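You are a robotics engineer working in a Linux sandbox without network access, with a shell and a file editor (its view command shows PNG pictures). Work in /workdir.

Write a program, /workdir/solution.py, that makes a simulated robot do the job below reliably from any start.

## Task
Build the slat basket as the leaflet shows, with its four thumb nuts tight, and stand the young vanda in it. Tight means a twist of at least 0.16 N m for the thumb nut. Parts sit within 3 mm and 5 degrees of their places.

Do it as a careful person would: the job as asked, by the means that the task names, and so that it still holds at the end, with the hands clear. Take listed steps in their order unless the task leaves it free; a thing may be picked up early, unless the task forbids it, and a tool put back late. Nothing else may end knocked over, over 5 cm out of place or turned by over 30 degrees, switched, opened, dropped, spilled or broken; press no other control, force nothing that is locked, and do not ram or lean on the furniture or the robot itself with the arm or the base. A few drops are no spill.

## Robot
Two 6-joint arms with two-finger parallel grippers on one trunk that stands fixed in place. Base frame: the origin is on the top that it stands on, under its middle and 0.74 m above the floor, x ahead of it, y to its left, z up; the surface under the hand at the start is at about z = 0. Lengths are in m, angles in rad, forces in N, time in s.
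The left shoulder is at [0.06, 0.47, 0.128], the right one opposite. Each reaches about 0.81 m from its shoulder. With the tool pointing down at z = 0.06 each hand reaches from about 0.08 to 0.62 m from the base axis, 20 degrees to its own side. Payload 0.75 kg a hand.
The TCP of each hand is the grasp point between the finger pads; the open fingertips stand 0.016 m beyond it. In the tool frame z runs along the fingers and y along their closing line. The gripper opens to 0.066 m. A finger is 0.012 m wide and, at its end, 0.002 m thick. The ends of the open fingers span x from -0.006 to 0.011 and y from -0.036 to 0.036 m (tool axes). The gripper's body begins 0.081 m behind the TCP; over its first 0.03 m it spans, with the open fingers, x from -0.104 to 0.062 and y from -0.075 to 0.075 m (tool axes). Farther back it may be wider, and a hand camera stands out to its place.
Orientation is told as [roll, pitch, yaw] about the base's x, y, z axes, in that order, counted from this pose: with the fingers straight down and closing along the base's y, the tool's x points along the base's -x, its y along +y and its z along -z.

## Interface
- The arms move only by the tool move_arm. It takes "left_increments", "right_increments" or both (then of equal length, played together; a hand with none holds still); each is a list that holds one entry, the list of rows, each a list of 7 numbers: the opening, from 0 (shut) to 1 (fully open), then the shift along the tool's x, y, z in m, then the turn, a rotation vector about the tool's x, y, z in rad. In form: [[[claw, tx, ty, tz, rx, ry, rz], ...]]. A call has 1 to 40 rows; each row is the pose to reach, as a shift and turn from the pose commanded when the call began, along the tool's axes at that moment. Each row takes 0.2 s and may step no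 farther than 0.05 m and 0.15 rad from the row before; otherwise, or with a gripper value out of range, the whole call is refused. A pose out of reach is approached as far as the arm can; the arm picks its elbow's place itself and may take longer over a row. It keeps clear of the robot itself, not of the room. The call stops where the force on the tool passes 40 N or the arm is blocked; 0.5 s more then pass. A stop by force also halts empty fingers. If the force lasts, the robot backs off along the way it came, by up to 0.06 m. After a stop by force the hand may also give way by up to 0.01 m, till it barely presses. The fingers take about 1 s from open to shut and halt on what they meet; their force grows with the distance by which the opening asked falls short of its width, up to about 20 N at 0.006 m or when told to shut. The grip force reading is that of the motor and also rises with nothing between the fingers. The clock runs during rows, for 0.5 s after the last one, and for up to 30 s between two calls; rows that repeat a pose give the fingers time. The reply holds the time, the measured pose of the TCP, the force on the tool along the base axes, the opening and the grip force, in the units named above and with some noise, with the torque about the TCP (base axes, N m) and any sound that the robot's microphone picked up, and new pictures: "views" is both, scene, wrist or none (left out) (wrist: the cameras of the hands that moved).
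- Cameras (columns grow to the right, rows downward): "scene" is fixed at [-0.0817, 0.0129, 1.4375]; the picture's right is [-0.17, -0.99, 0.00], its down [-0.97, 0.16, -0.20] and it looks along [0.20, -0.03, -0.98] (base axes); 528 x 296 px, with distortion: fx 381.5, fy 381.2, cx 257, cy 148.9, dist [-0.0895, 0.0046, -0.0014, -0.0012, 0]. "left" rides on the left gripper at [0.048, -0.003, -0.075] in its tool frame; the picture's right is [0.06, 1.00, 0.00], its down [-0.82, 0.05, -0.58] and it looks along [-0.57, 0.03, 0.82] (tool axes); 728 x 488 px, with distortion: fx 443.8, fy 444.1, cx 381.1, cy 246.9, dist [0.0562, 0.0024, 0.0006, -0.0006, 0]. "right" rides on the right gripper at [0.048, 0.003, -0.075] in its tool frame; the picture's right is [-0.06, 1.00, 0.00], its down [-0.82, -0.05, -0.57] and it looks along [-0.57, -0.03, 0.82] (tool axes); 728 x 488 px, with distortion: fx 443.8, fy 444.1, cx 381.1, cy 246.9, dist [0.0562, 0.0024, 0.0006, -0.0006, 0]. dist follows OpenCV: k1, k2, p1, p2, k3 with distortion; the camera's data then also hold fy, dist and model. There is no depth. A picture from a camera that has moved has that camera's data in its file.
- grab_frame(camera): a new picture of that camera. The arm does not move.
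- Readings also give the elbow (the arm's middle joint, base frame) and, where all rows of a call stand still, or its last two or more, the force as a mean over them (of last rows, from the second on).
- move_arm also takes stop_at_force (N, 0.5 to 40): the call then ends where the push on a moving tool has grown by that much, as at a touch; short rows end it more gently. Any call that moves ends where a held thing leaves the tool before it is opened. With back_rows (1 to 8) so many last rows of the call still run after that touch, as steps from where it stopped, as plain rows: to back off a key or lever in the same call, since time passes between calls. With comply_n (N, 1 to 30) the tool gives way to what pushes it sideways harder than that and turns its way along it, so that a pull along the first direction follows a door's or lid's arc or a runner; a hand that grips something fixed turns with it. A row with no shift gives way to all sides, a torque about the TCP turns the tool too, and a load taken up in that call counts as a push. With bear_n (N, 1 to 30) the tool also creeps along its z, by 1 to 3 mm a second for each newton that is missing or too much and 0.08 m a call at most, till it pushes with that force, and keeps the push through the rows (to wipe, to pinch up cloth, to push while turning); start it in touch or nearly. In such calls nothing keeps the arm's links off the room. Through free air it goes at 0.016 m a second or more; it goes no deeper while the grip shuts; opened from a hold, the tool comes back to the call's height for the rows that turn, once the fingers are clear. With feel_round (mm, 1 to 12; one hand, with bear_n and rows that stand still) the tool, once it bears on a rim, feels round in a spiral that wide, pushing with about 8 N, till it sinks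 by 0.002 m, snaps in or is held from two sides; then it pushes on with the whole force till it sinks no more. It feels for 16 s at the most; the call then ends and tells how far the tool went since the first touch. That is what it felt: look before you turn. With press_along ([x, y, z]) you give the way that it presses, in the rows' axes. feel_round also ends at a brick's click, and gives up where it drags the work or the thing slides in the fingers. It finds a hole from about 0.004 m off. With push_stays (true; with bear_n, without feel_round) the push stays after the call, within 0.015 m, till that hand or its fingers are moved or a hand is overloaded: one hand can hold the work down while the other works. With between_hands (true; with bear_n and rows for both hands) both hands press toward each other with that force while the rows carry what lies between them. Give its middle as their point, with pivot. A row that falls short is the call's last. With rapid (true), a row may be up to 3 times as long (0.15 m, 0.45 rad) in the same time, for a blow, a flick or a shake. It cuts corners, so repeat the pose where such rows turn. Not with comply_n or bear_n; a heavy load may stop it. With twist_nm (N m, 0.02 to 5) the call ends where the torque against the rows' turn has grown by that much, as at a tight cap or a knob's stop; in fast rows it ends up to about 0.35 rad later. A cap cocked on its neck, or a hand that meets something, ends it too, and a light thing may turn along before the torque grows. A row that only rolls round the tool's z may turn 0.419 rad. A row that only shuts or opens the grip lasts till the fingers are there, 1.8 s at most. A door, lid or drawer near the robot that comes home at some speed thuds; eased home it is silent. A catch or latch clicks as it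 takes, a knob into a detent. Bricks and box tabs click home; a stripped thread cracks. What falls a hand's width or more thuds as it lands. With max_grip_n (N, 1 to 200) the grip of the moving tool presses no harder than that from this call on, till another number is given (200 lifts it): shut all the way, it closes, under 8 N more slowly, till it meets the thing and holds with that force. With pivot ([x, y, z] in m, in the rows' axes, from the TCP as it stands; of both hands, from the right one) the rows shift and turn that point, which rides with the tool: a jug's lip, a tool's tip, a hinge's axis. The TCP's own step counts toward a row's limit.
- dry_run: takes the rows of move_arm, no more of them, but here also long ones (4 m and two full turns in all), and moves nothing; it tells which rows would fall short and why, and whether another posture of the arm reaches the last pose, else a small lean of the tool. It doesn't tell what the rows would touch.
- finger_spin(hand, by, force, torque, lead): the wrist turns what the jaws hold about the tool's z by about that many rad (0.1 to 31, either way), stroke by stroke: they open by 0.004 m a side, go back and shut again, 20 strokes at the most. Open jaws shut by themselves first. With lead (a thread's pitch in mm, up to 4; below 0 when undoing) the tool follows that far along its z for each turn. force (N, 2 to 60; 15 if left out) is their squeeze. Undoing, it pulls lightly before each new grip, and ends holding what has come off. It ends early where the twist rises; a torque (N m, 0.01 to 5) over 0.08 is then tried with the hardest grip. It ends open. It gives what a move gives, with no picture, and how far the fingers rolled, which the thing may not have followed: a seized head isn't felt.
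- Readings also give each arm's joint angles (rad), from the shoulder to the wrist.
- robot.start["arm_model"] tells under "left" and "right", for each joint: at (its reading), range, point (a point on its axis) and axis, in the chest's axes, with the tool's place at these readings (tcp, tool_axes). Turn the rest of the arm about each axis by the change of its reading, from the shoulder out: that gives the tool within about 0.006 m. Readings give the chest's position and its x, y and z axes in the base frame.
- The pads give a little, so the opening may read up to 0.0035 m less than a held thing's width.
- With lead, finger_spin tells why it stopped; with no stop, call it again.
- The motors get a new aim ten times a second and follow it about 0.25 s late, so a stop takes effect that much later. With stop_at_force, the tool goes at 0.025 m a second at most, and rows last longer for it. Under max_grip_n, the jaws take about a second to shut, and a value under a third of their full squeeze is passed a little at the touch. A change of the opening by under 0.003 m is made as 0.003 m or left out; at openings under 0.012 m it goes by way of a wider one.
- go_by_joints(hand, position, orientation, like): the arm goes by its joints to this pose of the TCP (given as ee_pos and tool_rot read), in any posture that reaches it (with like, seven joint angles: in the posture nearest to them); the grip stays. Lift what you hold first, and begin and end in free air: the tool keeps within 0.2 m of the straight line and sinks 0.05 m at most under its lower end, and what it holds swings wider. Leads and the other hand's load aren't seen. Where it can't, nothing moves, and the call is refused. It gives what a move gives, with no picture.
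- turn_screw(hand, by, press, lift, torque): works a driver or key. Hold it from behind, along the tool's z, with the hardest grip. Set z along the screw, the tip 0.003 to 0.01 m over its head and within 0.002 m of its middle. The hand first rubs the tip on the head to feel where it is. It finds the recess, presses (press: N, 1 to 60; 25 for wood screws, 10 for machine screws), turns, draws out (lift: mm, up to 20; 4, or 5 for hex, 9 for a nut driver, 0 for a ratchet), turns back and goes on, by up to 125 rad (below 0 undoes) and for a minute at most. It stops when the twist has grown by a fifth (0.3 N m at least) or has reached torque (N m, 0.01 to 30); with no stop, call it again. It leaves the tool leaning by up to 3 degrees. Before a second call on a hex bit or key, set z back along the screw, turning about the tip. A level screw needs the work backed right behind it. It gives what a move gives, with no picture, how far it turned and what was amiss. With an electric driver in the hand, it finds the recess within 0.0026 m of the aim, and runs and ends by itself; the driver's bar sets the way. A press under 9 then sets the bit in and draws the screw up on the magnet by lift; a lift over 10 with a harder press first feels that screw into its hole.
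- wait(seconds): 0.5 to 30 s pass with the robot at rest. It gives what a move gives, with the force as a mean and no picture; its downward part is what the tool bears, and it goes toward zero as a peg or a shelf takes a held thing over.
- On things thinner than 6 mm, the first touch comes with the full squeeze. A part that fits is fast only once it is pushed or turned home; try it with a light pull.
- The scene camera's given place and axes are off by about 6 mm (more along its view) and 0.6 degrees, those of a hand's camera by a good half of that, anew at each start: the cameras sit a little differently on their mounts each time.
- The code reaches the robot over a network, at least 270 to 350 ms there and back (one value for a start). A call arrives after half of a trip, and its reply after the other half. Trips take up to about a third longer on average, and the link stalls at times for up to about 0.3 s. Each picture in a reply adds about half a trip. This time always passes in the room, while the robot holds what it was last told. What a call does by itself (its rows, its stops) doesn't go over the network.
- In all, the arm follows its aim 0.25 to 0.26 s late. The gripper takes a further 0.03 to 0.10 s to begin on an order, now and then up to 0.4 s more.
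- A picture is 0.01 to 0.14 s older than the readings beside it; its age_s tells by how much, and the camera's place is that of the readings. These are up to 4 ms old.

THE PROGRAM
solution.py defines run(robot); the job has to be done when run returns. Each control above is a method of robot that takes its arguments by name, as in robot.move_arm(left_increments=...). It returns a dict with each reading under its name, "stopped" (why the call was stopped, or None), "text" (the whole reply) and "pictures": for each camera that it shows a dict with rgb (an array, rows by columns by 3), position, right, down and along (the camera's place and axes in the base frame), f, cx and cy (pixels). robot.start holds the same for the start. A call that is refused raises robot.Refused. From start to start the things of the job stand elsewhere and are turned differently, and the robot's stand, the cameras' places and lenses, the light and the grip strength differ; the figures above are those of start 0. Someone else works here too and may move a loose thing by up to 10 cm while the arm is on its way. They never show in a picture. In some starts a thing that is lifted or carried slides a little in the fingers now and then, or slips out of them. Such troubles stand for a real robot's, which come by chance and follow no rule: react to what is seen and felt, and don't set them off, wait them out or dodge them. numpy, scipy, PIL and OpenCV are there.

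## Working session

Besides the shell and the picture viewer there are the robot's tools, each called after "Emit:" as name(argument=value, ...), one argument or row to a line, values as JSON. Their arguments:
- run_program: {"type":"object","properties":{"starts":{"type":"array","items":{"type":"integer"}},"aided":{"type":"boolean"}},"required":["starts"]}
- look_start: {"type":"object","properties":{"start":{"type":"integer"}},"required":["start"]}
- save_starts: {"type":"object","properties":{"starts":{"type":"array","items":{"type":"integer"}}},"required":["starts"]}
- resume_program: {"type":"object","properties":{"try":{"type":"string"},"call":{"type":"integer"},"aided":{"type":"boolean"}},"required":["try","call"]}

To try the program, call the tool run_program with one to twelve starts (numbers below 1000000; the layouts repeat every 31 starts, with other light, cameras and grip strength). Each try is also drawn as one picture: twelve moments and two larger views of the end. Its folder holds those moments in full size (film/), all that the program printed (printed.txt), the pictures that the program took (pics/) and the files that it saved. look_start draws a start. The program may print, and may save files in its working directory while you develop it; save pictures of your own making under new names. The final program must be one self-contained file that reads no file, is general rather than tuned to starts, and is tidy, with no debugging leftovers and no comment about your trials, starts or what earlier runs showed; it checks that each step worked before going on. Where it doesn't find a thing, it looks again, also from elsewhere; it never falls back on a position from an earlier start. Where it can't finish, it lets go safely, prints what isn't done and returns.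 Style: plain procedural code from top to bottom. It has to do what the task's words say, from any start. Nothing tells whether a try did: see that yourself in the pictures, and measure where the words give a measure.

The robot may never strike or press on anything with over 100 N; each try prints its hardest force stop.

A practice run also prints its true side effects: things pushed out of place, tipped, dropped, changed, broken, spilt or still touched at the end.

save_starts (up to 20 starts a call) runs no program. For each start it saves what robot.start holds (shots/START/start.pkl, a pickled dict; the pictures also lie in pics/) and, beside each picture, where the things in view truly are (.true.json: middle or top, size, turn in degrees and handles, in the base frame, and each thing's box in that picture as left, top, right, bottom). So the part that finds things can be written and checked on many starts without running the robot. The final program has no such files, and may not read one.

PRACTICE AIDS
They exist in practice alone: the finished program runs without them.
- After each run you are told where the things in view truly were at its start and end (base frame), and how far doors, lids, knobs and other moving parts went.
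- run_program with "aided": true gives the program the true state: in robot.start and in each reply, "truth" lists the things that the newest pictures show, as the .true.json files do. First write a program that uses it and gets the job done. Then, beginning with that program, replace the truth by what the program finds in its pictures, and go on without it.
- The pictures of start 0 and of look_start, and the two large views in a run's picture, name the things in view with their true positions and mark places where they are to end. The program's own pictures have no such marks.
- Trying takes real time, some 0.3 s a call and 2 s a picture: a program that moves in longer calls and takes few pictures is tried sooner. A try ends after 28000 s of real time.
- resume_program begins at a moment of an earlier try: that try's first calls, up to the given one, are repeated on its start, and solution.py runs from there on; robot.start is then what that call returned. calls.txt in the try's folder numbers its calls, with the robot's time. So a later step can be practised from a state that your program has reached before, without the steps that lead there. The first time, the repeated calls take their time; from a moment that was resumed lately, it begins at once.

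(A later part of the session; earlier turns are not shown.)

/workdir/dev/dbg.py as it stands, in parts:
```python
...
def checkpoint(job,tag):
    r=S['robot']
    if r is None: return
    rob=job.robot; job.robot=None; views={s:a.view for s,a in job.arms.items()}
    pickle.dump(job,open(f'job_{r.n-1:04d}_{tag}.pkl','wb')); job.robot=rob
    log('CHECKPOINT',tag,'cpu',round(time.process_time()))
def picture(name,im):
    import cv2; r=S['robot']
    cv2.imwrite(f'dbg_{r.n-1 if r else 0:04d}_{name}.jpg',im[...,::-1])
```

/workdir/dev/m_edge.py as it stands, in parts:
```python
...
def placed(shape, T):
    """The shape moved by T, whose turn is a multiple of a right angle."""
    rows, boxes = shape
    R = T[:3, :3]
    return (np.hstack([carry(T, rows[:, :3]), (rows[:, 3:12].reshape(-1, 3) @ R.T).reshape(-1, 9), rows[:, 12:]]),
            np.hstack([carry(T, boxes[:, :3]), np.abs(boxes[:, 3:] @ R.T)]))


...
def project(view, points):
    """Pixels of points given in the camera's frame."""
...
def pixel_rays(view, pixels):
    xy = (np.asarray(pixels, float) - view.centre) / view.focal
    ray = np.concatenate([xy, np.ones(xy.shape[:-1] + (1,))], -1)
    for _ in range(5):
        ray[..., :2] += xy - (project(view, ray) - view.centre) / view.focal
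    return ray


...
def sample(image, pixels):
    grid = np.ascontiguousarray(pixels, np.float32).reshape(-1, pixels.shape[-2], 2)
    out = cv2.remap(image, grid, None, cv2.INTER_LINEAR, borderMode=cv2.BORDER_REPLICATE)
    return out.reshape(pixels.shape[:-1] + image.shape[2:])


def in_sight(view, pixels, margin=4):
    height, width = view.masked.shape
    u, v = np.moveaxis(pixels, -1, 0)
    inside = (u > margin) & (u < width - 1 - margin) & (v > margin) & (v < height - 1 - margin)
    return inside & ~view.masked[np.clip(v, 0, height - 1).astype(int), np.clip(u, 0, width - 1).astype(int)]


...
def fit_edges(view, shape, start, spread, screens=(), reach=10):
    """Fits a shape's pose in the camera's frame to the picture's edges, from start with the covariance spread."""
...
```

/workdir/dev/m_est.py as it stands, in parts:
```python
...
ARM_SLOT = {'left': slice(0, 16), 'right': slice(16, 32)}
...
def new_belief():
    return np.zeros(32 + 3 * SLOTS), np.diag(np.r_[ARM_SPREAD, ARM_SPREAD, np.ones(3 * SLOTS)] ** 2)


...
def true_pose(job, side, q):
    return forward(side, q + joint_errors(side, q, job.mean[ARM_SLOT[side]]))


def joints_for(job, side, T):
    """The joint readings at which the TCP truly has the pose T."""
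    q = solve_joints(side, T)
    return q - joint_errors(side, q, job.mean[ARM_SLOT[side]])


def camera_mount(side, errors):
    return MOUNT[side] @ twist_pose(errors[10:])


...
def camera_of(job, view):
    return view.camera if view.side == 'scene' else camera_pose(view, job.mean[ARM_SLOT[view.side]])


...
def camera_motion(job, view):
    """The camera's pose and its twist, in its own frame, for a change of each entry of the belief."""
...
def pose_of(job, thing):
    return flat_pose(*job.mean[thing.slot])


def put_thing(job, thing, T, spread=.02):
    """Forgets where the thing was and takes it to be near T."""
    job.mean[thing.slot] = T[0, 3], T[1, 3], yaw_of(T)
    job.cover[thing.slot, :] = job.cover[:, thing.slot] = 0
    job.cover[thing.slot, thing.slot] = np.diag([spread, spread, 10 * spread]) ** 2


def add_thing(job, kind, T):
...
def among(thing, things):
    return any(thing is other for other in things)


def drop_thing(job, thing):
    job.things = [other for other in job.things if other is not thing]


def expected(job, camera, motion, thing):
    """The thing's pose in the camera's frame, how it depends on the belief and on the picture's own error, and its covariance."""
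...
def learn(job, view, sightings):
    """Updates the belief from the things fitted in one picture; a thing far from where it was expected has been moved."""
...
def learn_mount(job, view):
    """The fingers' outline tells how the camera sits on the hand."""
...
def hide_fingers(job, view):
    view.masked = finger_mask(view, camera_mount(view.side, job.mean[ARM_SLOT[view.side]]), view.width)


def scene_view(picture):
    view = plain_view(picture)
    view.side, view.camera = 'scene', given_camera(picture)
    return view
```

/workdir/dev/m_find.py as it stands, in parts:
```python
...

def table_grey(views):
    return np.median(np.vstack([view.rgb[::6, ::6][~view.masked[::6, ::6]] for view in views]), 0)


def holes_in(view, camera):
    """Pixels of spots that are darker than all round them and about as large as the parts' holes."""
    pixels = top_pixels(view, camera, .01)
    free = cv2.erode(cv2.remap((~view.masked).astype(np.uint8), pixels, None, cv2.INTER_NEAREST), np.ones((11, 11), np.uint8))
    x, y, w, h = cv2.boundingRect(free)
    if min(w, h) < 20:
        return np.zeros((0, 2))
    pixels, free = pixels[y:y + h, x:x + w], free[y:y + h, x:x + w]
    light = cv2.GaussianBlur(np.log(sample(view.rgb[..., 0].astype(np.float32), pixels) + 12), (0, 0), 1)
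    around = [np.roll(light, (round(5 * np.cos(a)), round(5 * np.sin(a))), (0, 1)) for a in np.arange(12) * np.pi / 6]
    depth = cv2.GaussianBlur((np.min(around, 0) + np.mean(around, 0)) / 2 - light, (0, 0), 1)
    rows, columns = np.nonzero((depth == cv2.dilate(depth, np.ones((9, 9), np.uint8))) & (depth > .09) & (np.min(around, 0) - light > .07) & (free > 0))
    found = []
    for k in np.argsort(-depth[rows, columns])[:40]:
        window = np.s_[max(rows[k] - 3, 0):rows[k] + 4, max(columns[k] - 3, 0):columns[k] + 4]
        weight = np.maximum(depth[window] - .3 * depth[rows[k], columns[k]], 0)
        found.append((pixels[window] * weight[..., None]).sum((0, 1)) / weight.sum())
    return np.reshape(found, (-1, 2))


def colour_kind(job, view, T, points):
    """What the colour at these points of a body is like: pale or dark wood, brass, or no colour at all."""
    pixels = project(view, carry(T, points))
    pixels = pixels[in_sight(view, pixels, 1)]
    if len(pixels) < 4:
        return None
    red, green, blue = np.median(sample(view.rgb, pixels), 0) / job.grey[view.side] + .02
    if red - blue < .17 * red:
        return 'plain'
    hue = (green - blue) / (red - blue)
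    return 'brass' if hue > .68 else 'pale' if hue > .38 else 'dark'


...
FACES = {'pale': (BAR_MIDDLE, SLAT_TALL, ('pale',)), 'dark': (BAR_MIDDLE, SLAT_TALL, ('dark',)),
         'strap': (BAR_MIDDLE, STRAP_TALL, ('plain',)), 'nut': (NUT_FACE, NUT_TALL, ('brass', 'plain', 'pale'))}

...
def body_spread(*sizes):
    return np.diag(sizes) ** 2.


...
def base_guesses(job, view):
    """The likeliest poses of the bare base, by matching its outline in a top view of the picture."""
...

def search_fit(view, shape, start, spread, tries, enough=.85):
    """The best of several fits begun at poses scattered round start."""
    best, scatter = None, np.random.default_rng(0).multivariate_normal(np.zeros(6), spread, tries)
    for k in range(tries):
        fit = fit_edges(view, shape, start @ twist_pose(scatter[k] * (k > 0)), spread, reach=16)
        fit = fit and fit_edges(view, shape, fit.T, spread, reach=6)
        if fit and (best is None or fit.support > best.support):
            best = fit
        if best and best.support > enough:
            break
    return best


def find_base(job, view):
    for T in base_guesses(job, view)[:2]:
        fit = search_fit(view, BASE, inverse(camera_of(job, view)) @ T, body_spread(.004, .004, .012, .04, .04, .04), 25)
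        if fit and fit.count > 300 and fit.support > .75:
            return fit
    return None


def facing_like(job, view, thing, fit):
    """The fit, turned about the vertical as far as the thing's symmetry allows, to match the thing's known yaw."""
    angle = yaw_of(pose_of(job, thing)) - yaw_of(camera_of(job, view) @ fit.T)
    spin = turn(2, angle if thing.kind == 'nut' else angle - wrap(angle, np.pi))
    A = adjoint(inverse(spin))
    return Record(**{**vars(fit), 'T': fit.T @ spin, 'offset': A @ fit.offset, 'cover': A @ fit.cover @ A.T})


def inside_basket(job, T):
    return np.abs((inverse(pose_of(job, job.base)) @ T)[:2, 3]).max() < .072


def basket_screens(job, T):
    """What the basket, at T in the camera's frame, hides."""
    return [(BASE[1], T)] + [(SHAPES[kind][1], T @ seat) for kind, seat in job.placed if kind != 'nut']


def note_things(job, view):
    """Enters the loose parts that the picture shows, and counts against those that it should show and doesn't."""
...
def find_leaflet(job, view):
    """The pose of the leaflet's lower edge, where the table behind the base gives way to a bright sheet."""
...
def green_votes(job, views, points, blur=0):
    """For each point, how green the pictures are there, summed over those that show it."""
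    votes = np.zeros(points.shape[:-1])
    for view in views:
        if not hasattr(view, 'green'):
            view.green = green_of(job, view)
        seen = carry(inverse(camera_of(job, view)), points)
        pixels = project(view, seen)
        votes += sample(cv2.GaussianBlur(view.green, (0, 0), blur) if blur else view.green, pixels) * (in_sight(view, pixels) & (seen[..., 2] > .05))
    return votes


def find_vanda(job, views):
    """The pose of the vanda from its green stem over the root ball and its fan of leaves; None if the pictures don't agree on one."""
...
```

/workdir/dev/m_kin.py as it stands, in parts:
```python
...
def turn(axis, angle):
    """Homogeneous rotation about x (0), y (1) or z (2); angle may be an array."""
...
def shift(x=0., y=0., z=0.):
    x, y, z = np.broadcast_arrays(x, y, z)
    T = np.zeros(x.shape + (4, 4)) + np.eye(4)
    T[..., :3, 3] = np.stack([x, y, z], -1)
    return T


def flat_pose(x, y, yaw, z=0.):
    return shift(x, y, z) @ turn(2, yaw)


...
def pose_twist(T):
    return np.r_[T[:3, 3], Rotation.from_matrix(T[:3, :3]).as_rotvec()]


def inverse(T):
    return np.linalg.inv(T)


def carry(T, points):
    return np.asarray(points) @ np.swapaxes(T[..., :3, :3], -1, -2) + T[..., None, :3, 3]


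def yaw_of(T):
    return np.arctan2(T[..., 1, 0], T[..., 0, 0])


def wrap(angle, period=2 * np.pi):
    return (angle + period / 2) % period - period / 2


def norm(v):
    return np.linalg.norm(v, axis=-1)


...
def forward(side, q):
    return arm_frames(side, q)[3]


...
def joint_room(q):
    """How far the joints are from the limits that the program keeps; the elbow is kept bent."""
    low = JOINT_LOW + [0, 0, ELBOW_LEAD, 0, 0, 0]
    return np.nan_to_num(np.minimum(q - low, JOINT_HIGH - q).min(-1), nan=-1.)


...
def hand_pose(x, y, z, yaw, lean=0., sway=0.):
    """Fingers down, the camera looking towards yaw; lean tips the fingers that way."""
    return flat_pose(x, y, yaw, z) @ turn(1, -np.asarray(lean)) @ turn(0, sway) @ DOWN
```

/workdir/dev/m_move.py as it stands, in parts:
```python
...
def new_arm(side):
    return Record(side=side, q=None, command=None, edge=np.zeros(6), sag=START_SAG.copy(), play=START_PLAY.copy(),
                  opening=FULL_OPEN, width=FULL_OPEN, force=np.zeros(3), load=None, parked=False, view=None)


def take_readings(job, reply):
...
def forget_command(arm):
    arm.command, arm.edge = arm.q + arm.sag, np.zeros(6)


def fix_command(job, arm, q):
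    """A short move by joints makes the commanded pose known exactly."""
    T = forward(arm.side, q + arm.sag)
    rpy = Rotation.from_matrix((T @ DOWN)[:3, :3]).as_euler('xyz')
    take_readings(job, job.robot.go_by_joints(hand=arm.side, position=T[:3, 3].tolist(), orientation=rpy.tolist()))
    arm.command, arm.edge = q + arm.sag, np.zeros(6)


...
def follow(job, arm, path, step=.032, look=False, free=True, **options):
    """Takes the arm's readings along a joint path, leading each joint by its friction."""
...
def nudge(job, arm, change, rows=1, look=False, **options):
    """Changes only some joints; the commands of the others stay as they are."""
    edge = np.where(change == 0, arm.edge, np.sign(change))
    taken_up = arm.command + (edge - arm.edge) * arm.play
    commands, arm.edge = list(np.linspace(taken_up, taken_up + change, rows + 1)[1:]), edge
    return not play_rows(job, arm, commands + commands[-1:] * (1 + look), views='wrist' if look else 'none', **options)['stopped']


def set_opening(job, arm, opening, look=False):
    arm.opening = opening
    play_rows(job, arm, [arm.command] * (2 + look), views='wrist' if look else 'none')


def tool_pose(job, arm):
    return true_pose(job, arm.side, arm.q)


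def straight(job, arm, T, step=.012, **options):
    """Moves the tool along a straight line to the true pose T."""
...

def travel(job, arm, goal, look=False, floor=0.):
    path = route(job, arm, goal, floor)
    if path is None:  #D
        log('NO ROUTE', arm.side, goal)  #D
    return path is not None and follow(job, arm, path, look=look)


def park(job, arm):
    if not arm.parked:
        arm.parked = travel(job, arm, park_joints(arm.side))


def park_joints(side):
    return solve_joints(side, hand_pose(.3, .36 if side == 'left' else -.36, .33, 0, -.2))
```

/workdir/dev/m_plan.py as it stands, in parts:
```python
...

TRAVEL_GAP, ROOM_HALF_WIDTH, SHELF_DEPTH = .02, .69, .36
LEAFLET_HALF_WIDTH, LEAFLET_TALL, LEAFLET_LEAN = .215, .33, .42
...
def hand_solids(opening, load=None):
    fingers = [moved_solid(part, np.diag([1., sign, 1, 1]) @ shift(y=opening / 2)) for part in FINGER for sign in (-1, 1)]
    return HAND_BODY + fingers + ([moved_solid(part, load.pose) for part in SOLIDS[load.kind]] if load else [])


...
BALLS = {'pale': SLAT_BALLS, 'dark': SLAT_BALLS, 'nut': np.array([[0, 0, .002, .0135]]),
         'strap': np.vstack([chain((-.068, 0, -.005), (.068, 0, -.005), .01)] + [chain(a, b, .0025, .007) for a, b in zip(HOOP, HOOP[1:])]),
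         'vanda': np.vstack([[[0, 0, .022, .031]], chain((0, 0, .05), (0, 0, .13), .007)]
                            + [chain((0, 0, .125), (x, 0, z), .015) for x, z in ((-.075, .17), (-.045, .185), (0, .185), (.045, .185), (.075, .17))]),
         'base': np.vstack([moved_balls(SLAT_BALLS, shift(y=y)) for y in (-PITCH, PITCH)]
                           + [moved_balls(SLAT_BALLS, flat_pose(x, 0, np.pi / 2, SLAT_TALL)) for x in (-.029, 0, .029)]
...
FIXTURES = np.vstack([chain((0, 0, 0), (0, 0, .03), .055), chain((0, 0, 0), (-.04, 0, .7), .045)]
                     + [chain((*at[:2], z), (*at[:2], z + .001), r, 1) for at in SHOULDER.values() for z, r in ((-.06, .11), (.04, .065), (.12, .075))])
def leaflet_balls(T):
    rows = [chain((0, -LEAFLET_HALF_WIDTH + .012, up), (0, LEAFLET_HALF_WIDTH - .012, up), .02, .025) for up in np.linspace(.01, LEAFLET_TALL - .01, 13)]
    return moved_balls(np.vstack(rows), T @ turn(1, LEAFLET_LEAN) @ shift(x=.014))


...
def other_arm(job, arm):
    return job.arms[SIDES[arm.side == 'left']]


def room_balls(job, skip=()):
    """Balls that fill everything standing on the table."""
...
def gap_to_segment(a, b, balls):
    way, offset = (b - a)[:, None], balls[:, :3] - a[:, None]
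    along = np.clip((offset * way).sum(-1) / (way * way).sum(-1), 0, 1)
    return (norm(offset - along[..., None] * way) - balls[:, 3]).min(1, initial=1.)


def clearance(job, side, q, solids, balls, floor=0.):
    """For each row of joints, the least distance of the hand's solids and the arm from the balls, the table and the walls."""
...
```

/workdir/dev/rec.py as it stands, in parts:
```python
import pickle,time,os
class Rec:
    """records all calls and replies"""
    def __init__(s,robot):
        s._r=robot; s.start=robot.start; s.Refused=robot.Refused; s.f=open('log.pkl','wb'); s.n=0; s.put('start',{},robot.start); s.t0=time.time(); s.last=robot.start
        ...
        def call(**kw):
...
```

View /workdir/tmp/a.png

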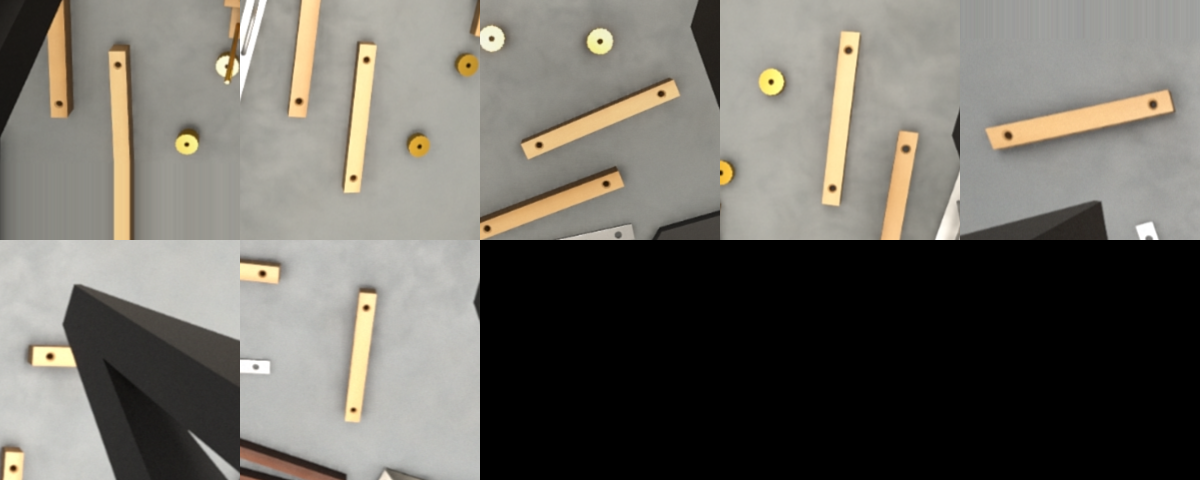

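```bash
cd /workdir; python3 - <<'E'
s=open('dev/m_find.py').read()
s=s.replace("""    hue = (green - blue) / (red - blue)
    return 'brass' if hue > .68 else 'pale' if hue > .38 else 'dark'""","""    return 'pale' if green - blue > .4 * (red - blue) else 'dark'""")
s=s.replace("pale or dark wood, brass, or no colour at all","pale wood or brass, dark wood, or no colour at all").replace("('brass', 'plain', 'pale')","('plain', 'pale')")
a=s.index('def table_grey'); b=s.index('def holes_in')
s=s[:a]+'''def table_grey(job, views):
    x, y = np.mgrid[.05:.46:.008, -.45:.45:.008]
    colours = []
    for view in views:
        pixels = project(view, carry(inverse(camera_of(job, view)), np.dstack([x, y, 0 * x])))
        colours.append(sample(view.rgb, pixels)[in_sight(view, pixels)])
    return np.median(np.vstack(colours), 0)


'''+s[b:]
open('dev/m_find.py','w').write(s)
E
cat > dev/m_look.py <<'E'
from m_find import *

# ---------------------------------------------------------------- looking about

KIT = {'pale': 8, 'dark': 4, 'strap': 2, 'nut': 4, 'vanda': 1}
ABOVE_ALL = .225


def free_hand(job, arm):
    """Gets the other arm out of the way."""
    if not other_arm(job, arm).load:
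        park(job, other_arm(job, arm))


def shown_points(job, arm, poses, points, farthest):
    cameras = poses @ camera_mount(arm.side, job.mean[ARM_SLOT[arm.side]])
    seen = carry(inverse(cameras), points)
    return in_sight(job.open_view[arm.side], project(arm.view, seen), 22) & (norm(seen) < farthest) & (seen[..., 2] > .05)


def look_at(job, arm, points, distance, weights=None, leans=(-.55, .1), unlike=(), least=.3, floor=0., haste=.05):
    """Takes a picture from where the open hand's camera shows most of the points; tells which those are."""
    weights, count = np.full(len(points), 1 / len(points)) if weights is None else weights, 900
    poses = hand_pose(0., 0., 0., job.dice.uniform(-np.pi, np.pi, count), job.dice.uniform(*leans, count), job.dice.uniform(-.25, .25, count))
    ray = pixel_rays(arm.view, arm.view.centre * job.dice.uniform([.9, .4], [1.1, 1.1], (count, 2)))
    aim = np.einsum('nij,nj->ni', poses[:, :3, :3], carry(MOUNT[arm.side], distance * ray / norm(ray)[:, None]))
    near = weights * np.exp(-np.maximum(norm(points[:, :2] - SHOULDER[arm.side][:2]), .55) / .05)
    poses[:, :3, 3] = points[job.dice.choice(len(points), count, p=near / near.sum())] - aim
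    q = joints_for(job, arm.side, poses)
    poses, q = poses[joint_room(q) > .1], q[joint_room(q) > .1]
    shown = shown_points(job, arm, poses, points, 1.4 * distance)
    alike = sum(np.exp(-norm(poses[:, :3, 0] - T[:3, 0]) ** 2) + np.exp(-norm((poses[:, :3, 3] - T[:3, 3]) / .12) ** 2) for T in unlike)
    score = shown @ weights - .4 * alike - haste * np.abs(q - arm.q) @ [2, 2, 2, 1, 1, 1]
    balls, solids = room_balls(job), hand_solids(FULL_OPEN)
    for k in np.argsort(-score):
        if shown[k] @ weights > least and clearance(job, arm.side, q[k], solids, balls, floor)[0] > TRAVEL_GAP:
            free_hand(job, arm)
            if travel(job, arm, q[k], True, floor, FULL_OPEN):
                return shown[k]
    return None


def meet_base(job):
    """Finds the base and the leaflet, and gauges both arms on the base."""
    scene = scene_view(job.robot.grab_frame(camera='scene')['pictures']['scene'])
    job.grey['scene'] = table_grey(job, [scene])
    job.base = add_thing(job, 'base', np.eye(4))
    for guess in base_guesses(job, scene):
        put_thing(job, job.base, guess)
        job.room = guess @ turn(2, -wrap(yaw_of(guess), np.pi / 2))
        job.leaflet_balls = leaflet_balls(find_leaflet(job, scene))
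        log('leaflet', (inverse(job.room) @ find_leaflet(job, scene))[:2, 3] * 1000, 'base', guess[:2, 3] * 1000)  #D
        fits = [base_looks(job, arm) for arm in job.arms.values()]
        if all(fits):
            prior = job.cover.copy()
            for view, fit in 3 * (fits[0] + fits[1]):
                job.cover = prior.copy() if fit is fits[0][0][1] else job.cover
                learn(job, view, [(job.base, facing_like(job, view, job.base, fit))])
            job.room = pose_of(job, job.base)
            log('base', job.mean[job.base.slot] * 1000, *[np.degrees(job.mean[ARM_SLOT[s]][:6]) for s in SIDES])  #D
            return True
    return False


def base_looks(job, arm):
    poses, views, fits = [], [], []
    while len(fits) < 3 and len(poses) < len(fits) + 3:
        if look_at(job, arm, carry(pose_of(job, job.base), BASE[0][::9, :3]), .38, leans=(-.5, .3), unlike=poses, floor=ABOVE_ALL) is None:
            break
        poses, views = poses + [tool_pose(job, arm)], views + [arm.view]
        learn_mount(job, arm.view)
        job.grey[arm.side] = table_grey(job, views)
        hide_fingers(job, arm.view)
        fit = find_base(job, arm.view)
        log('base look', arm.side, fit and (fit.count, round(fit.support, 2)))  #D
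        fits += [(arm.view, fit)] * bool(fit)
    return fits


def missing(job):
    """The kinds of which fewer have been found than the job still needs."""
    return [kind for kind, count in KIT.items() if sum(thing.kind == kind for thing in job.things) + sum(sort == kind for sort, _ in job.placed) < count]


def table_cells(job):
    x, y = np.mgrid[-.08:.7:.03, -.63:.64:.03]
    cells = np.c_[x.ravel(), y.ravel(), np.full(x.size, .01)]
    inner = carry(inverse(job.room), cells)
    reach = np.min([norm(cells[:, :2] - at[:2]) for at in SHOULDER.values()], 0)
    balls = np.vstack([FIXTURES, job.leaflet_balls])
    free = (norm(cells[:, None, :2] - balls[:, :2]) > balls[:, 3] + .005).all(1)
    return cells[free & (reach < .66) & (np.abs(inner[:, 1]) < ROOM_HALF_WIDTH - .05) & (inner[:, 0] < .28) & (np.abs(inner[:, :2]).max(1) > .08)]


def survey(job, rounds=3):
    """Looks over the whole table, and again from elsewhere while something is missing."""
    cells, views = table_cells(job), []
    need = np.ones(len(cells))
    for again in range(rounds):
        for arm in sorted(job.arms.values(), key=lambda arm: arm.parked):
            own = norm(cells[:, :2] - SHOULDER[arm.side][:2]) < norm(cells[:, :2] - SHOULDER[other_arm(job, arm).side][:2]) + .05
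            for _ in range(8):
                shown = look_at(job, arm, cells, .44, (need + 1e-6) * own / 100, least=.14, floor=ABOVE_ALL, haste=.012)
                if shown is None:
                    break
                need[shown] *= .12
                views.append(arm.view)
                note_things(job, arm.view)
                if again and not missing(job):
                    return True
        if 'vanda' in missing(job):
            meet_vanda(job, views)
        log('survey', len(views), [(kind, [thing.seen for thing in job.things if thing.kind == kind]) for kind in KIT])  #D
        if not missing(job):
            return True
        need = np.sqrt(need)
    return False


def meet_vanda(job, views):
    """Places the vanda from these pictures and from closer ones all round it."""
    T, poses = find_vanda(job, views), []
    while T is not None and len(poses) < 3:
        arm = min(job.arms.values(), key=lambda arm: norm(SHOULDER[arm.side] - T[:3, 3]))
        points = carry(T, BALLS['vanda'][:, :3])
        if look_at(job, arm, points, .3, leans=(-.3, .5), unlike=poses, floor=ABOVE_ALL) is None:
            break
        poses, views = poses + [tool_pose(job, arm)], views + [arm.view]
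        T = find_vanda(job, views)
        log('vanda', T is not None and (T[:2, 3] * 1000, np.degrees(yaw_of(T))))  #D
    if T is not None:
        job.things = [thing for thing in job.things if thing is job.base or thing.kind != 'vanda' and (thing.seen > 2 or norm((pose_of(job, thing) - T)[:2, 3]) > .07)]
        add_thing(job, 'vanda', T)
    return T is not None


def basket_fit(job, view, screens=(), doubt=1.):
    """Fits the base where it is expected, with the parts on it hiding some of its edges."""
    T, _, _, spread = expected(job, *camera_motion(job, view), job.base)
    spread = 4 * spread + doubt * body_spread(.0005, .0005, .0003, .002, .002, .004)
    fit = search_fit(view, BASE, T, spread, 1 + 8 * (doubt > 1), .75, basket_screens(job, T)[1:] + list(screens))
    log('basket fit', fit and (fit.count, round(fit.support, 2), pose_twist(inverse(T) @ fit.T) * 1000))  #D
    return fit if fit and fit.count > 60 and fit.support > .65 else None


def base_may_have_moved(job, by):
    job.cover[job.base.slot, job.base.slot] += np.diag([by, by, 8 * by]) ** 2


def check_basket(job, arm, focus=None):
    """Looks at the basket till its base has been fitted."""
    poses = []
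    for doubt in (2, 30, 300):
        points = carry(pose_of(job, job.base), BASE[0][::12, :3] if focus is None else np.vstack([BASE[0][::24, :3], focus]))
        if look_at(job, arm, points, .27, unlike=poses, leans=(-.55, .2), haste=.12) is None:
            return False
        poses.append(tool_pose(job, arm))
        fit = basket_fit(job, arm.view, doubt=doubt)
        if fit and fit.count > 200:
            learn(job, arm.view, [(job.base, fit)])
            return True
    return False
E
cat > dev/m_part.py <<'E'
from m_look import *

# ---------------------------------------------------------------- taking a part and putting it down

GRIP_WIDTH = {'pale': .016, 'dark': .016, 'strap': .004, 'nut': .023, 'vanda': .012}
SPARE_OPENING = .013
HOLES = np.array([[-PITCH, 0, 0], [PITCH, 0, 0]])
HOVER = .06


def bar_grips(kind):
    """TCP poses in a slat's or a strap's frame, the camera looking along it, and what each costs."""
    offsets, best = ([.017], -.12) if kind == 'strap' else ([.027, .015, .003], -.05)
    offset, lean = (a.ravel() for a in np.meshgrid(offsets, best + np.array([0, -.1, .1, -.2, .2, -.3, .3, -.4, .45])))
    z = .05 if kind == 'strap' else .003 + FINGERTIP * np.cos(lean) + np.maximum(.0085 * np.sin(lean), -.002 * np.sin(lean))
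    return hand_pose(-offset, 0., z, 0., lean), 3 * np.abs(lean - best) + 30 * (offsets[0] - offset)


def strain(job, arm, poses, lifts, opening, skip=(), gap=.002):
    """What it costs to have the tool at each pose and at these heights over it; inf where it can't."""
    q = joints_for(job, arm.side, shift(z=np.array(lifts))[:, None] @ poses)
    room = joint_room(q).min(0)
    cost, able = np.full(len(poses), np.inf), room > .06
    if able.any():
        gaps = clearance(job, arm.side, q[:, able].reshape(-1, 6), hand_solids(opening), room_balls(job, skip), -.01).reshape(len(lifts), -1).min(0)
        cost[able] = np.where(gaps > gap, 4 * np.maximum(.35 - room[able], 0) + 100 * np.maximum(.008 - gaps, 0), np.inf)
    return cost


def both_ways(T):
    return [T, T @ turn(2, np.pi)]


def taking_costs(job, arm, T, kind, grips, skip=()):
    """Costs of the grips on a part at T, for either end of it."""
    return np.array([strain(job, arm, way @ grips, (0, HOVER / 2, HOVER), GRIP_WIDTH[kind] + SPARE_OPENING, skip) for way in both_ways(T)])


def seating_costs(job, arm, seat, kind, grips):
    """Costs of the grips for lowering a part down the rods, for either way round, and how far short of its seat it is let go."""
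    opening, top = GRIP_WIDTH[kind] + .008, ROD_TOP + .02 - seat[2, 3]
    drops = np.array([0, .004, .008, .012]) if seat[2, 3] < .05 else np.zeros(1)
    costs = np.array([[strain(job, arm, pose_of(job, job.base) @ way @ grips, np.linspace(drop, top, 5), opening, gap=.003) + 100 * drop
                       for way in both_ways(seat)] for drop in drops])
    return costs.min(0), drops[costs.argmin(0)]


def plan_part(job, kind, seat):
    """The cheapest way to bring a part of this kind to its seat with one arm."""
    grips, extra = bar_grips(kind)
    plans = []
    for arm in job.arms.values():
        seating, drops = seating_costs(job, arm, seat, kind, grips)
        nearer = norm(SHOULDER[arm.side] - job.room[:3, 3]) < norm(SHOULDER[other_arm(job, arm).side] - job.room[:3, 3])
        for thing in [thing for thing in job.things if thing.kind == kind and np.isfinite(seating).any()]:
            cost = taking_costs(job, arm, pose_of(job, thing), kind, grips, [thing])[:, None] + seating + extra
            end, way, k = np.unravel_index(np.argmin(cost), cost.shape)
            handy = norm(SHOULDER[other_arm(job, arm).side] - pose_of(job, thing)[:3, 3]) < .56
            plans.append(Record(cost=cost[end, way, k] + .5 * nearer + .5 * handy + thing.tries, arm=arm, thing=thing, end=turn(2, end * np.pi),
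                                grip=grips[k], seat=both_ways(seat)[way], drop=drops[way, k]))
    return min([plan for plan in plans if np.isfinite(plan.cost)], key=lambda plan: plan.cost, default=None)


def plan_handover(job, kind, seat):
    """A part, the arm that can take it and a free place for it from where the other arm can bring it to its seat."""
    grips, extra = bar_grips(kind)
    for second in sorted(job.arms.values(), key=lambda arm: norm(SHOULDER[arm.side] - job.room[:3, 3])):
        first, seating = other_arm(job, second), seating_costs(job, second, seat, kind, grips)[0].min(0) + extra
        things = [thing for thing in job.things if thing.kind == kind]
        taking = np.array([taking_costs(job, first, pose_of(job, thing), kind, grips, [thing]) + extra + thing.tries for thing in things])
        plans = []
        for spot in free_spots(job, kind) if np.isfinite(seating).any() and np.isfinite(taking).any() else []:
            onward = (taking_costs(job, second, spot, kind, grips) + seating).min()
            cost = taking[:, :, None] + taking_costs(job, first, spot, kind, grips) + onward
            n, end, way, k = np.unravel_index(np.argmin(cost), cost.shape)
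            if np.isfinite(cost.min()):
                plans.append(Record(cost=cost.min(), arm=first, thing=things[n], end=turn(2, end * np.pi), grip=grips[k], spot=both_ways(spot)[way]))
            if len(plans) > 10:
                break
        if plans:
            return min(plans, key=lambda plan: plan.cost)
    return None


def free_spots(job, kind):
    """Free places on the table that both arms reach, roomiest first."""
    x, y, yaw = (a.ravel() for a in np.mgrid[.07:.42:.02, -.16:.17:.02, 0:np.pi:np.pi / (1 if kind == 'nut' else 8)])
    poses, balls = flat_pose(x, y, yaw), room_balls(job)
    balls = balls[(balls[:, 2] < .03) & (np.abs(balls[:, 1]) < .3)]
    ends = carry(poses, HOLES * (.01 if kind == 'nut' else 1.15))
    gap = gap_to_segment(ends[:, 0], ends[:, 1], balls) - .01
    reach = np.max([np.hypot(x - at[0], y - at[1]) for at in SHOULDER.values()], 0)
    score = np.minimum(gap, .03) - .3 * np.maximum(reach - .52, 0) + job.dice.uniform(0, .004, len(x))
    return [poses[k] for k in np.argsort(-score) if gap[k] > .012 and not inside_basket(job, poses[k])][:80]


def take(job, arm, thing, end, grip):
    """Grips the part and lifts it; end turns the part's frame to the one that grip is given in."""
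    free_hand(job, arm)
    thing.tries += 1
    was = pose_of(job, thing)
    if not travel(job, arm, joints_for(job, arm.side, shift(z=HOVER) @ was @ end @ grip), True, opening=FULL_OPEN):
        return False
    found = note_things(job, arm.view)
    log('take', arm.side, thing.kind, thing.name, among(thing, found), pose_twist(inverse(was) @ pose_of(job, thing))[[0, 1, 5]] * 1000)  #D
    if not among(thing, found):
        drop_thing(job, thing)
        return False
    T = pose_of(job, thing) @ end @ grip
    arm.opening = GRIP_WIDTH[thing.kind] + SPARE_OPENING
    if not np.isfinite(strain(job, arm, T[None], (0, HOVER / 2), arm.opening, [thing], 0.)[0]) or not lower_to(job, arm, T):
        straight(job, arm, shift(z=HOVER) @ T)
        return False
    set_opening(job, arm, 0.)
    arm.load = Record(kind=thing.kind, pose=inverse(tool_pose(job, arm)) @ pose_of(job, thing) @ end)
    arm.load.pose[1, 3] = 0
    log('gripped', arm.width * 1000)  #D
    drop_thing(job, thing)
    if abs(arm.width + .001 - GRIP_WIDTH[thing.kind]) > .003:
        let_go(job, arm)
        return False
    straight(job, arm, shift(z=HOVER) @ tool_pose(job, arm), look=True)
    return check_load(job, arm)


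def lower_to(job, arm, T):
    """Comes down to T in two goes, so that the second starts close above it."""
    for lift in (.022, .008, 0):
        if not straight(job, arm, shift(z=lift) @ T, .012 if lift > .01 else .005, free=lift > 0):
            return False
    log('lowered', (tool_pose(job, arm) - T)[:3, 3] * 1000)  #D
    return True


def let_go(job, arm, lift=HOVER):
    set_opening(job, arm, min(arm.width + .01, FULL_OPEN))
    arm.load = None
    straight(job, arm, shift(z=lift) @ tool_pose(job, arm), .02)


def check_load(job, arm):
    """Measures how the held part sits in the fingers, from the hand's latest picture."""
    mount, load = camera_mount(arm.side, job.mean[ARM_SLOT[arm.side]]), arm.load
    if arm.width < GRIP_WIDTH[load.kind] - .0036:
        log('LOST', arm.width * 1000)  #D
        arm.load = None
        return False
    fit = search_fit(arm.view, SHAPES[load.kind], inverse(mount) @ load.pose, body_spread(.003, .001, .002, .02, .04, .015), 14, .88)
    log('held', fit and (fit.count, round(fit.support, 2), pose_twist(inverse(load.pose) @ mount @ fit.T) * 1000, np.sqrt(np.diag(fit.spread)) * 1000))  #D
    fit and picture('held', overlay(arm.view, fit))  #D
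    if not fit or fit.support < .6:
        return False
    load.pose = mount @ fit.T
    return True


def overlay(view, fit):  #D
    im, px = view.rgb.copy(), project(view, carry(fit.T, fit.points))  #D
    for p, m in zip(px, fit.matched):  #D
        cv2.circle(im, (int(p[0] * 16), int(p[1] * 16)), 20, (0, 255, 255) if m else (255, 0, 255), -1, cv2.LINE_AA, 4)  #D
    return im  #D


def put_down(job, arm, spot):
    kind, T = arm.load.kind, spot @ inverse(arm.load.pose)
    if not travel(job, arm, joints_for(job, arm.side, shift(z=.04) @ T), True) or not check_load(job, arm):
        return False
    lower_to(job, arm, spot @ inverse(arm.load.pose))
    let_go(job, arm)
    add_thing(job, kind, spot).seen = 2
    return True


# ---------------------------------------------------------------- threading a part onto the rods

def holes_of(kind):
    return HOLES[:1] * 0 if kind == 'nut' else HOLES


def shoulder_lever(job, arm):
    return norm((tool_pose(job, arm) @ arm.load.pose)[:2, 3] - SHOULDER[arm.side][:2])


def seat_joints(job, arm, seat, z):
    return joints_for(job, arm.side, shift(z=z - seat[2, 3]) @ pose_of(job, job.base) @ seat @ inverse(arm.load.pose))


def aim_errors(job, arm, seat, q):
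    """How the holes miss the rods and how the part is tilted, once the shoulder alone has lowered it to their tips."""
    for _ in range(2):
        T = true_pose(job, arm.side, q) @ arm.load.pose
        q = q + [0, (T[2, 3] - ROD_TOP) / shoulder_lever(job, arm), 0, 0, 0, 0]
    T, holes = true_pose(job, arm.side, q) @ arm.load.pose, holes_of(arm.load.kind)
    return (carry(T, holes) - carry(pose_of(job, job.base) @ seat, holes))[:, :2].ravel(), T[:2, 2]


def aim(job, arm, seat, tolerance):
    """Trims the joints till the holes are over the rods, with the wrist alone where that tilts the part little."""
    for _ in range(9):
        miss, tilt = aim_errors(job, arm, seat, arm.q)
        log('  aim', miss * 1000, np.degrees(tilt))  #D
        if norm(miss.reshape(-1, 2)).max() < tolerance and norm(tilt) < .03:
            return True
        slopes = [np.concatenate(aim_errors(job, arm, seat, arm.q + d)) - np.r_[miss, tilt] for d in np.eye(6) * 1e-4]
        scale = np.r_[np.full(len(miss), .0002), .012, .012]
        J, error = np.transpose(slopes) * 1e4 / scale[:, None], np.r_[miss, tilt] / scale
        for joints in ([3, 4, 5], [0, 2, 3, 4, 5]):
            change, A = np.zeros(6), J[:, joints]
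            change[joints] = -np.linalg.solve(A.T @ A + np.eye(len(joints)) / .04 ** 2, A.T @ error)
            if norm(error + J @ change) < 2:
                break
        change[np.abs(change) < .0008] = 0
        lift = (tool_pose(job, arm) - true_pose(job, arm.side, arm.q + change))[2, 3]
        change[1] = -lift / shoulder_lever(job, arm) * (lift > .002)
        before = arm.q  #D
        if not nudge(job, arm, change):
            return False
        log('    change', change * 1000, 'got', (arm.q - before) * 1000)  #D
    return False


def load_height(job, arm):
    """The height of the held part's underside at its higher hole."""
    return carry(tool_pose(job, arm) @ arm.load.pose, holes_of(arm.load.kind))[:, 2].max()


def hover_over(job, arm, seat):
    """Brings the held part over the rods and measures it and the basket there."""
    q = seat_joints(job, arm, seat, ROD_TOP)
    q[1] -= .014 / norm(forward(arm.side, q)[:2, 3] - SHOULDER[arm.side][:2])
    if joint_room(q) < 0 or not travel(job, arm, q, True) or not check_load(job, arm):
        return False
    held = inverse(camera_mount(arm.side, job.mean[ARM_SLOT[arm.side]])) @ arm.load.pose
    fit = basket_fit(job, arm.view, [(np.array([[0, 0, .007, .078, .011, .009]]), held)])
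    if fit:
        picture('basket', overlay(arm.view, fit))  #D
        learn(job, arm.view, [(job.base, fit)])
    return True


def thread_on(job, arm, seat, drop):
    """Lowers the held slat or strap down the rods to its seat and lets go."""
    for _ in range(4):
        if not hover_over(job, arm, seat):
            return False
        aim(job, arm, seat, .0006)
        sink = (tool_pose(job, arm) @ arm.load.pose)[2, 3] - ROD_TOP + .008
        nudge(job, arm, np.array([0, sink / shoulder_lever(job, arm), 0, 0, 0, 0]), 5, True)
        base_may_have_moved(job, .0005)
        if not check_load(job, arm):
            return False
        log('engage', (load_height(job, arm) - ROD_TOP) * 1000, aim_errors(job, arm, seat, arm.q)[0] * 1000, arm.force)  #D
        if load_height(job, arm) < ROD_TOP - .003:
            follow(job, arm, [seat_joints(job, arm, seat, z) for z in np.linspace(ROD_TOP - .009, seat[2, 3] + drop + .001, 6)], .007, free=False)
            log('seated', (load_height(job, arm) - seat[2, 3] - drop) * 1000, (tool_pose(job, arm) @ arm.load.pose - pose_of(job, job.base) @ seat)[:2, 3] * 1000, arm.force)  #D
            let_go(job, arm, ROD_TOP + .025 - seat[2, 3])
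            base_may_have_moved(job, .002)
            return True
        straight(job, arm, shift(z=.02) @ tool_pose(job, arm))
    return False


def seated(job, arm, kind, seat):
    """Whether a new picture shows the part on its seat."""
    if not check_basket(job, arm, carry(seat, SHAPES[kind][0][::8, :3])):
        return False
    T = inverse(camera_of(job, arm.view)) @ pose_of(job, job.base)
    fit = fit_edges(arm.view, SHAPES[kind], T @ seat, body_spread(.001, .001, .002, .01, .02, .01), basket_screens(job, T), reach=8)
    log('verify', fit and (fit.count, round(fit.support, 2), pose_twist(inverse(T @ seat) @ fit.T) * 1000), 'base', job.mean[job.base.slot] * 1000)  #D
    fit and picture('verify', overlay(arm.view, fit))  #D
    return True
E
cat > dev/m_job.py <<'E'
from m_part import *

# ---------------------------------------------------------------- the job

LAYERS = ('dark', 'pale', 'pale', 'dark', 'pale', 'pale', 'strap')


def layer_seats(layer):
    """The two seats of a layer in the base's frame; the layers cross each other."""
    return [turn(2, np.pi / 2 * (layer % 2 == 0 and LAYERS[layer] != 'strap')) @ shift(0, y, SLAT_TALL * (layer + 1)) for y in (-PITCH, PITCH)]


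def begin(robot):
    job = Record(robot=robot, arms={side: new_arm(side) for side in SIDES}, things=[], names=0, placed=[], grey={}, dice=np.random.default_rng(1))
    job.mean, job.cover = new_belief()
    take_readings(job, robot.start)
    for arm in job.arms.values():
        forget_command(arm)
        follow(job, arm, [arm.q + [0, -.17, 0, 0, .17, 0], park_joints(arm.side) + [0, -.03, 0, 0, .03, 0]], free=False, look=True)
        fix_command(job, arm, park_joints(arm.side))
        arm.parked = True
    job.open_view = {side: arm.view for side, arm in job.arms.items()}
    return job


def set_bar(job, kind, seat):
    for _ in range(6):
        if kind in missing(job):
            survey(job)
        plan = plan_part(job, kind, seat)
        if plan is None:
            plan = plan_handover(job, kind, seat)
            log('handover', plan and (plan.arm.side, plan.thing.name, plan.cost, plan.spot[:2, 3] * 1000))  #D
            if plan is None:
                return False
            if take(job, plan.arm, plan.thing, plan.end, plan.grip):
                put_down(job, plan.arm, plan.spot)
            continue
        arm = plan.arm
        log('PLAN', kind, len(job.placed), arm.side, plan.thing.name, plan.cost, 'grip', plan.grip[:3, 3] * 1000, 'lean', plan.grip[0, 2], 'drop', plan.drop * 1000)  #D
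        if take(job, arm, plan.thing, plan.end, plan.grip) and thread_on(job, arm, plan.seat, plan.drop):
            job.placed.append((kind, seat))
            return seated(job, arm, kind, seat)
        if arm.load:
            return False
    return False


def build(job):
    while len(job.placed) < 2 * len(LAYERS):
        layer = len(job.placed) // 2
        checkpoint(job, f'p{len(job.placed)}')  #D
        if len(job.placed) >= STOP[0]:  #D
            return  #D
        if not set_bar(job, LAYERS[layer], layer_seats(layer)[len(job.placed) % 2]):
            print('Not done: layer', layer + 1)
            return


STOP = [99]  #D


def run(robot):
    job = begin(robot)
    if meet_base(job):
        survey(job)
        build(job)
E
python3 - <<'E'
s=open('/workdir/dev/m_move.py').read()
s=s.replace('''def travel(job, arm, goal, look=False, floor=0.):
''','''def travel(job, arm, goal, look=False, floor=0., opening=None):
    arm.opening = opening or arm.opening
''')
s=s.replace("arm.parked = travel(job, arm, park_joints(arm.side))","arm.parked = travel(job, arm, park_joints(arm.side), floor=ABOVE_ALL * (not job.surveyed))")
open('/workdir/dev/m_move.py','w').write(s)
s=open('/workdir/dev/m_plan.py').read()
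s=s.replace("TRAVEL_GAP, ROOM_HALF_WIDTH, SHELF_DEPTH = .02, .69, .36","TRAVEL_GAP, ABOVE_ALL, ROOM_HALF_WIDTH, SHELF_DEPTH = .02, .215, .69, .36")
open('/workdir/dev/m_plan.py','w').write(s)
s=open('/workdir/dev/m_look.py').read()
s=s.replace("ABOVE_ALL = .225\n","").replace("        if not missing(job):\n            return True\n        need","        job.surveyed = True\n        if not missing(job):\n            return True\n        need")
open('/workdir/dev/m_look.py','w').write(s)
s=open('/workdir/dev/m_job.py').read()
s=s.replace("grey={}, dice","grey={}, surveyed=False,\n                 dice")
open('/workdir/dev/m_job.py','w').write(s)
s=open('/workdir/dev/m_find.py').read()
s=s.replace("tries, enough=.85):","tries, enough=.85, screens=()):").replace("spread, reach=16)","spread, screens, 16)").replace("fit.T, spread, reach=6)","fit.T, spread, screens, 6)")
open('/workdir/dev/m_find.py','w').write(s)
E
cat > solution.py <<'E'
import sys,traceback; sys.path.insert(0,'/workdir/dev')
import m_job,dbg
from rec import Rec
def run(robot):
    robot=Rec(robot); dbg.S['robot']=robot
    m_job.STOP[0]=2
    m_job.run(robot)
E
python3 -c "
import sys; sys.path.insert(0,'dev'); import m_job"
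```

```text
(no output)
```

Emit:
run_program(
  starts=[0],
)

```text
start 0: the program crashed; ended at 10 s after 5 calls; force stops 0; side effects: none; picture: runs/008_start0/film.png
truly, at the start (base frame, m): dark slat middle [0.456, -0.209, 0.007], turned -1.0 degrees; dark slat middle [0.429, -0.162, 0.007], turned -1.0 degrees; pale slat middle [0.45, 0.315, 0.007], turned 154.0 degrees; pale slat middle [0.275, 0.216, 0.007], turned 0.0 degrees; pale slat middle [0.337, -0.1, 0.007], turned -16.0 degrees; pale slat middle [0.263, -0.154, 0.007], turned -1.0 degrees; dark slat middle [0.447, 0.196, 0.007], turned -7.0 degrees; dark slat middle [0.221, 0.398, 0.007], turned -175.0 degrees; pale slat middle [0.107, 0.175, 0.007], turned 157.0 degrees; pale slat middle [0.23, -0.295, 0.007], turned 178.0 degrees; pale slat middle [0.214, -0.197, 0.007], turned -3.0 degrees; pale slat middle [0.24, 0.256, 0.007], turned 1.0 degrees; hanger strap middle [0.288, 0.316, 0.03], turned -8.0 degrees; hanger strap middle [0.262, -0.249, 0.03], turned 175.0 degrees; young vanda middle [0.295, -0.412, 0.1], turned -68.0 degrees; thumb nut middle [0.375, 0.144, 0.006], turned -80.0 degrees
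truly, at the end (base frame, m): dark slat middle [0.456, -0.209, 0.007], turned -1.0 degrees; dark slat middle [0.429, -0.162, 0.007], turned -1.0 degrees; pale slat middle [0.45, 0.315, 0.007], turned 154.0 degrees; pale slat middle [0.275, 0.216, 0.007], turned 0.0 degrees; pale slat middle [0.337, -0.1, 0.007], turned -16.0 degrees; pale slat middle [0.263, -0.154, 0.007], turned -1.0 degrees; dark slat middle [0.447, 0.196, 0.007], turned -7.0 degrees; dark slat middle [0.221, 0.398, 0.007], turned -175.0 degrees; pale slat middle [0.107, 0.175, 0.007], turned 157.0 degrees; pale slat middle [0.23, -0.295, 0.007], turned 178.0 degrees; pale slat middle [0.214, -0.197, 0.007], turned -3.0 degrees; pale slat middle [0.24, 0.256, 0.007], turned 1.0 degrees; hanger strap middle [0.288, 0.316, 0.03], turned -8.0 degrees; hanger strap middle [0.262, -0.249, 0.03], turned 175.0 degrees; young vanda middle [0.295, -0.412, 0.1], turned -68.0 degrees; thumb nut middle [0.375, 0.144, 0.006], turned -80.0 degrees
Traceback (most recent call last):
  File "solution.py", line 7, in run
    m_job.run(robot)
    ~~~~~~~~~^^^^^^^
  File "/workdir/dev/m_job.py", line 66, in run
    if meet_base(job):
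       ~~~~~~~~~^^^^^
  File "/workdir/dev/m_look.py", line 51, in meet_base
    log('leaflet', (inverse(job.room) @ find_leaflet(job, scene))[:2, 3] * 1000, 'base', guess[:2, 3] * 1000)  #D
    ~~~^^^^^^^^^^^^^^^^^^^^^^^^^^^^^^^^^^^^^^^^^^^^^^^^^^^^^^^^^^^^^^^^^^^^^^^^^^^^^^^^^^^^^^^^^^^^^^^^^^^^^^
  File "/workdir/dev/dbg.py", line 10, in log
    print(r.n-1,f"{r.last['t']:.0f}s",*map(fmt,a),file=S['f'],flush=True)
                   ~~~~~~^^^^^
KeyError: 't'
```

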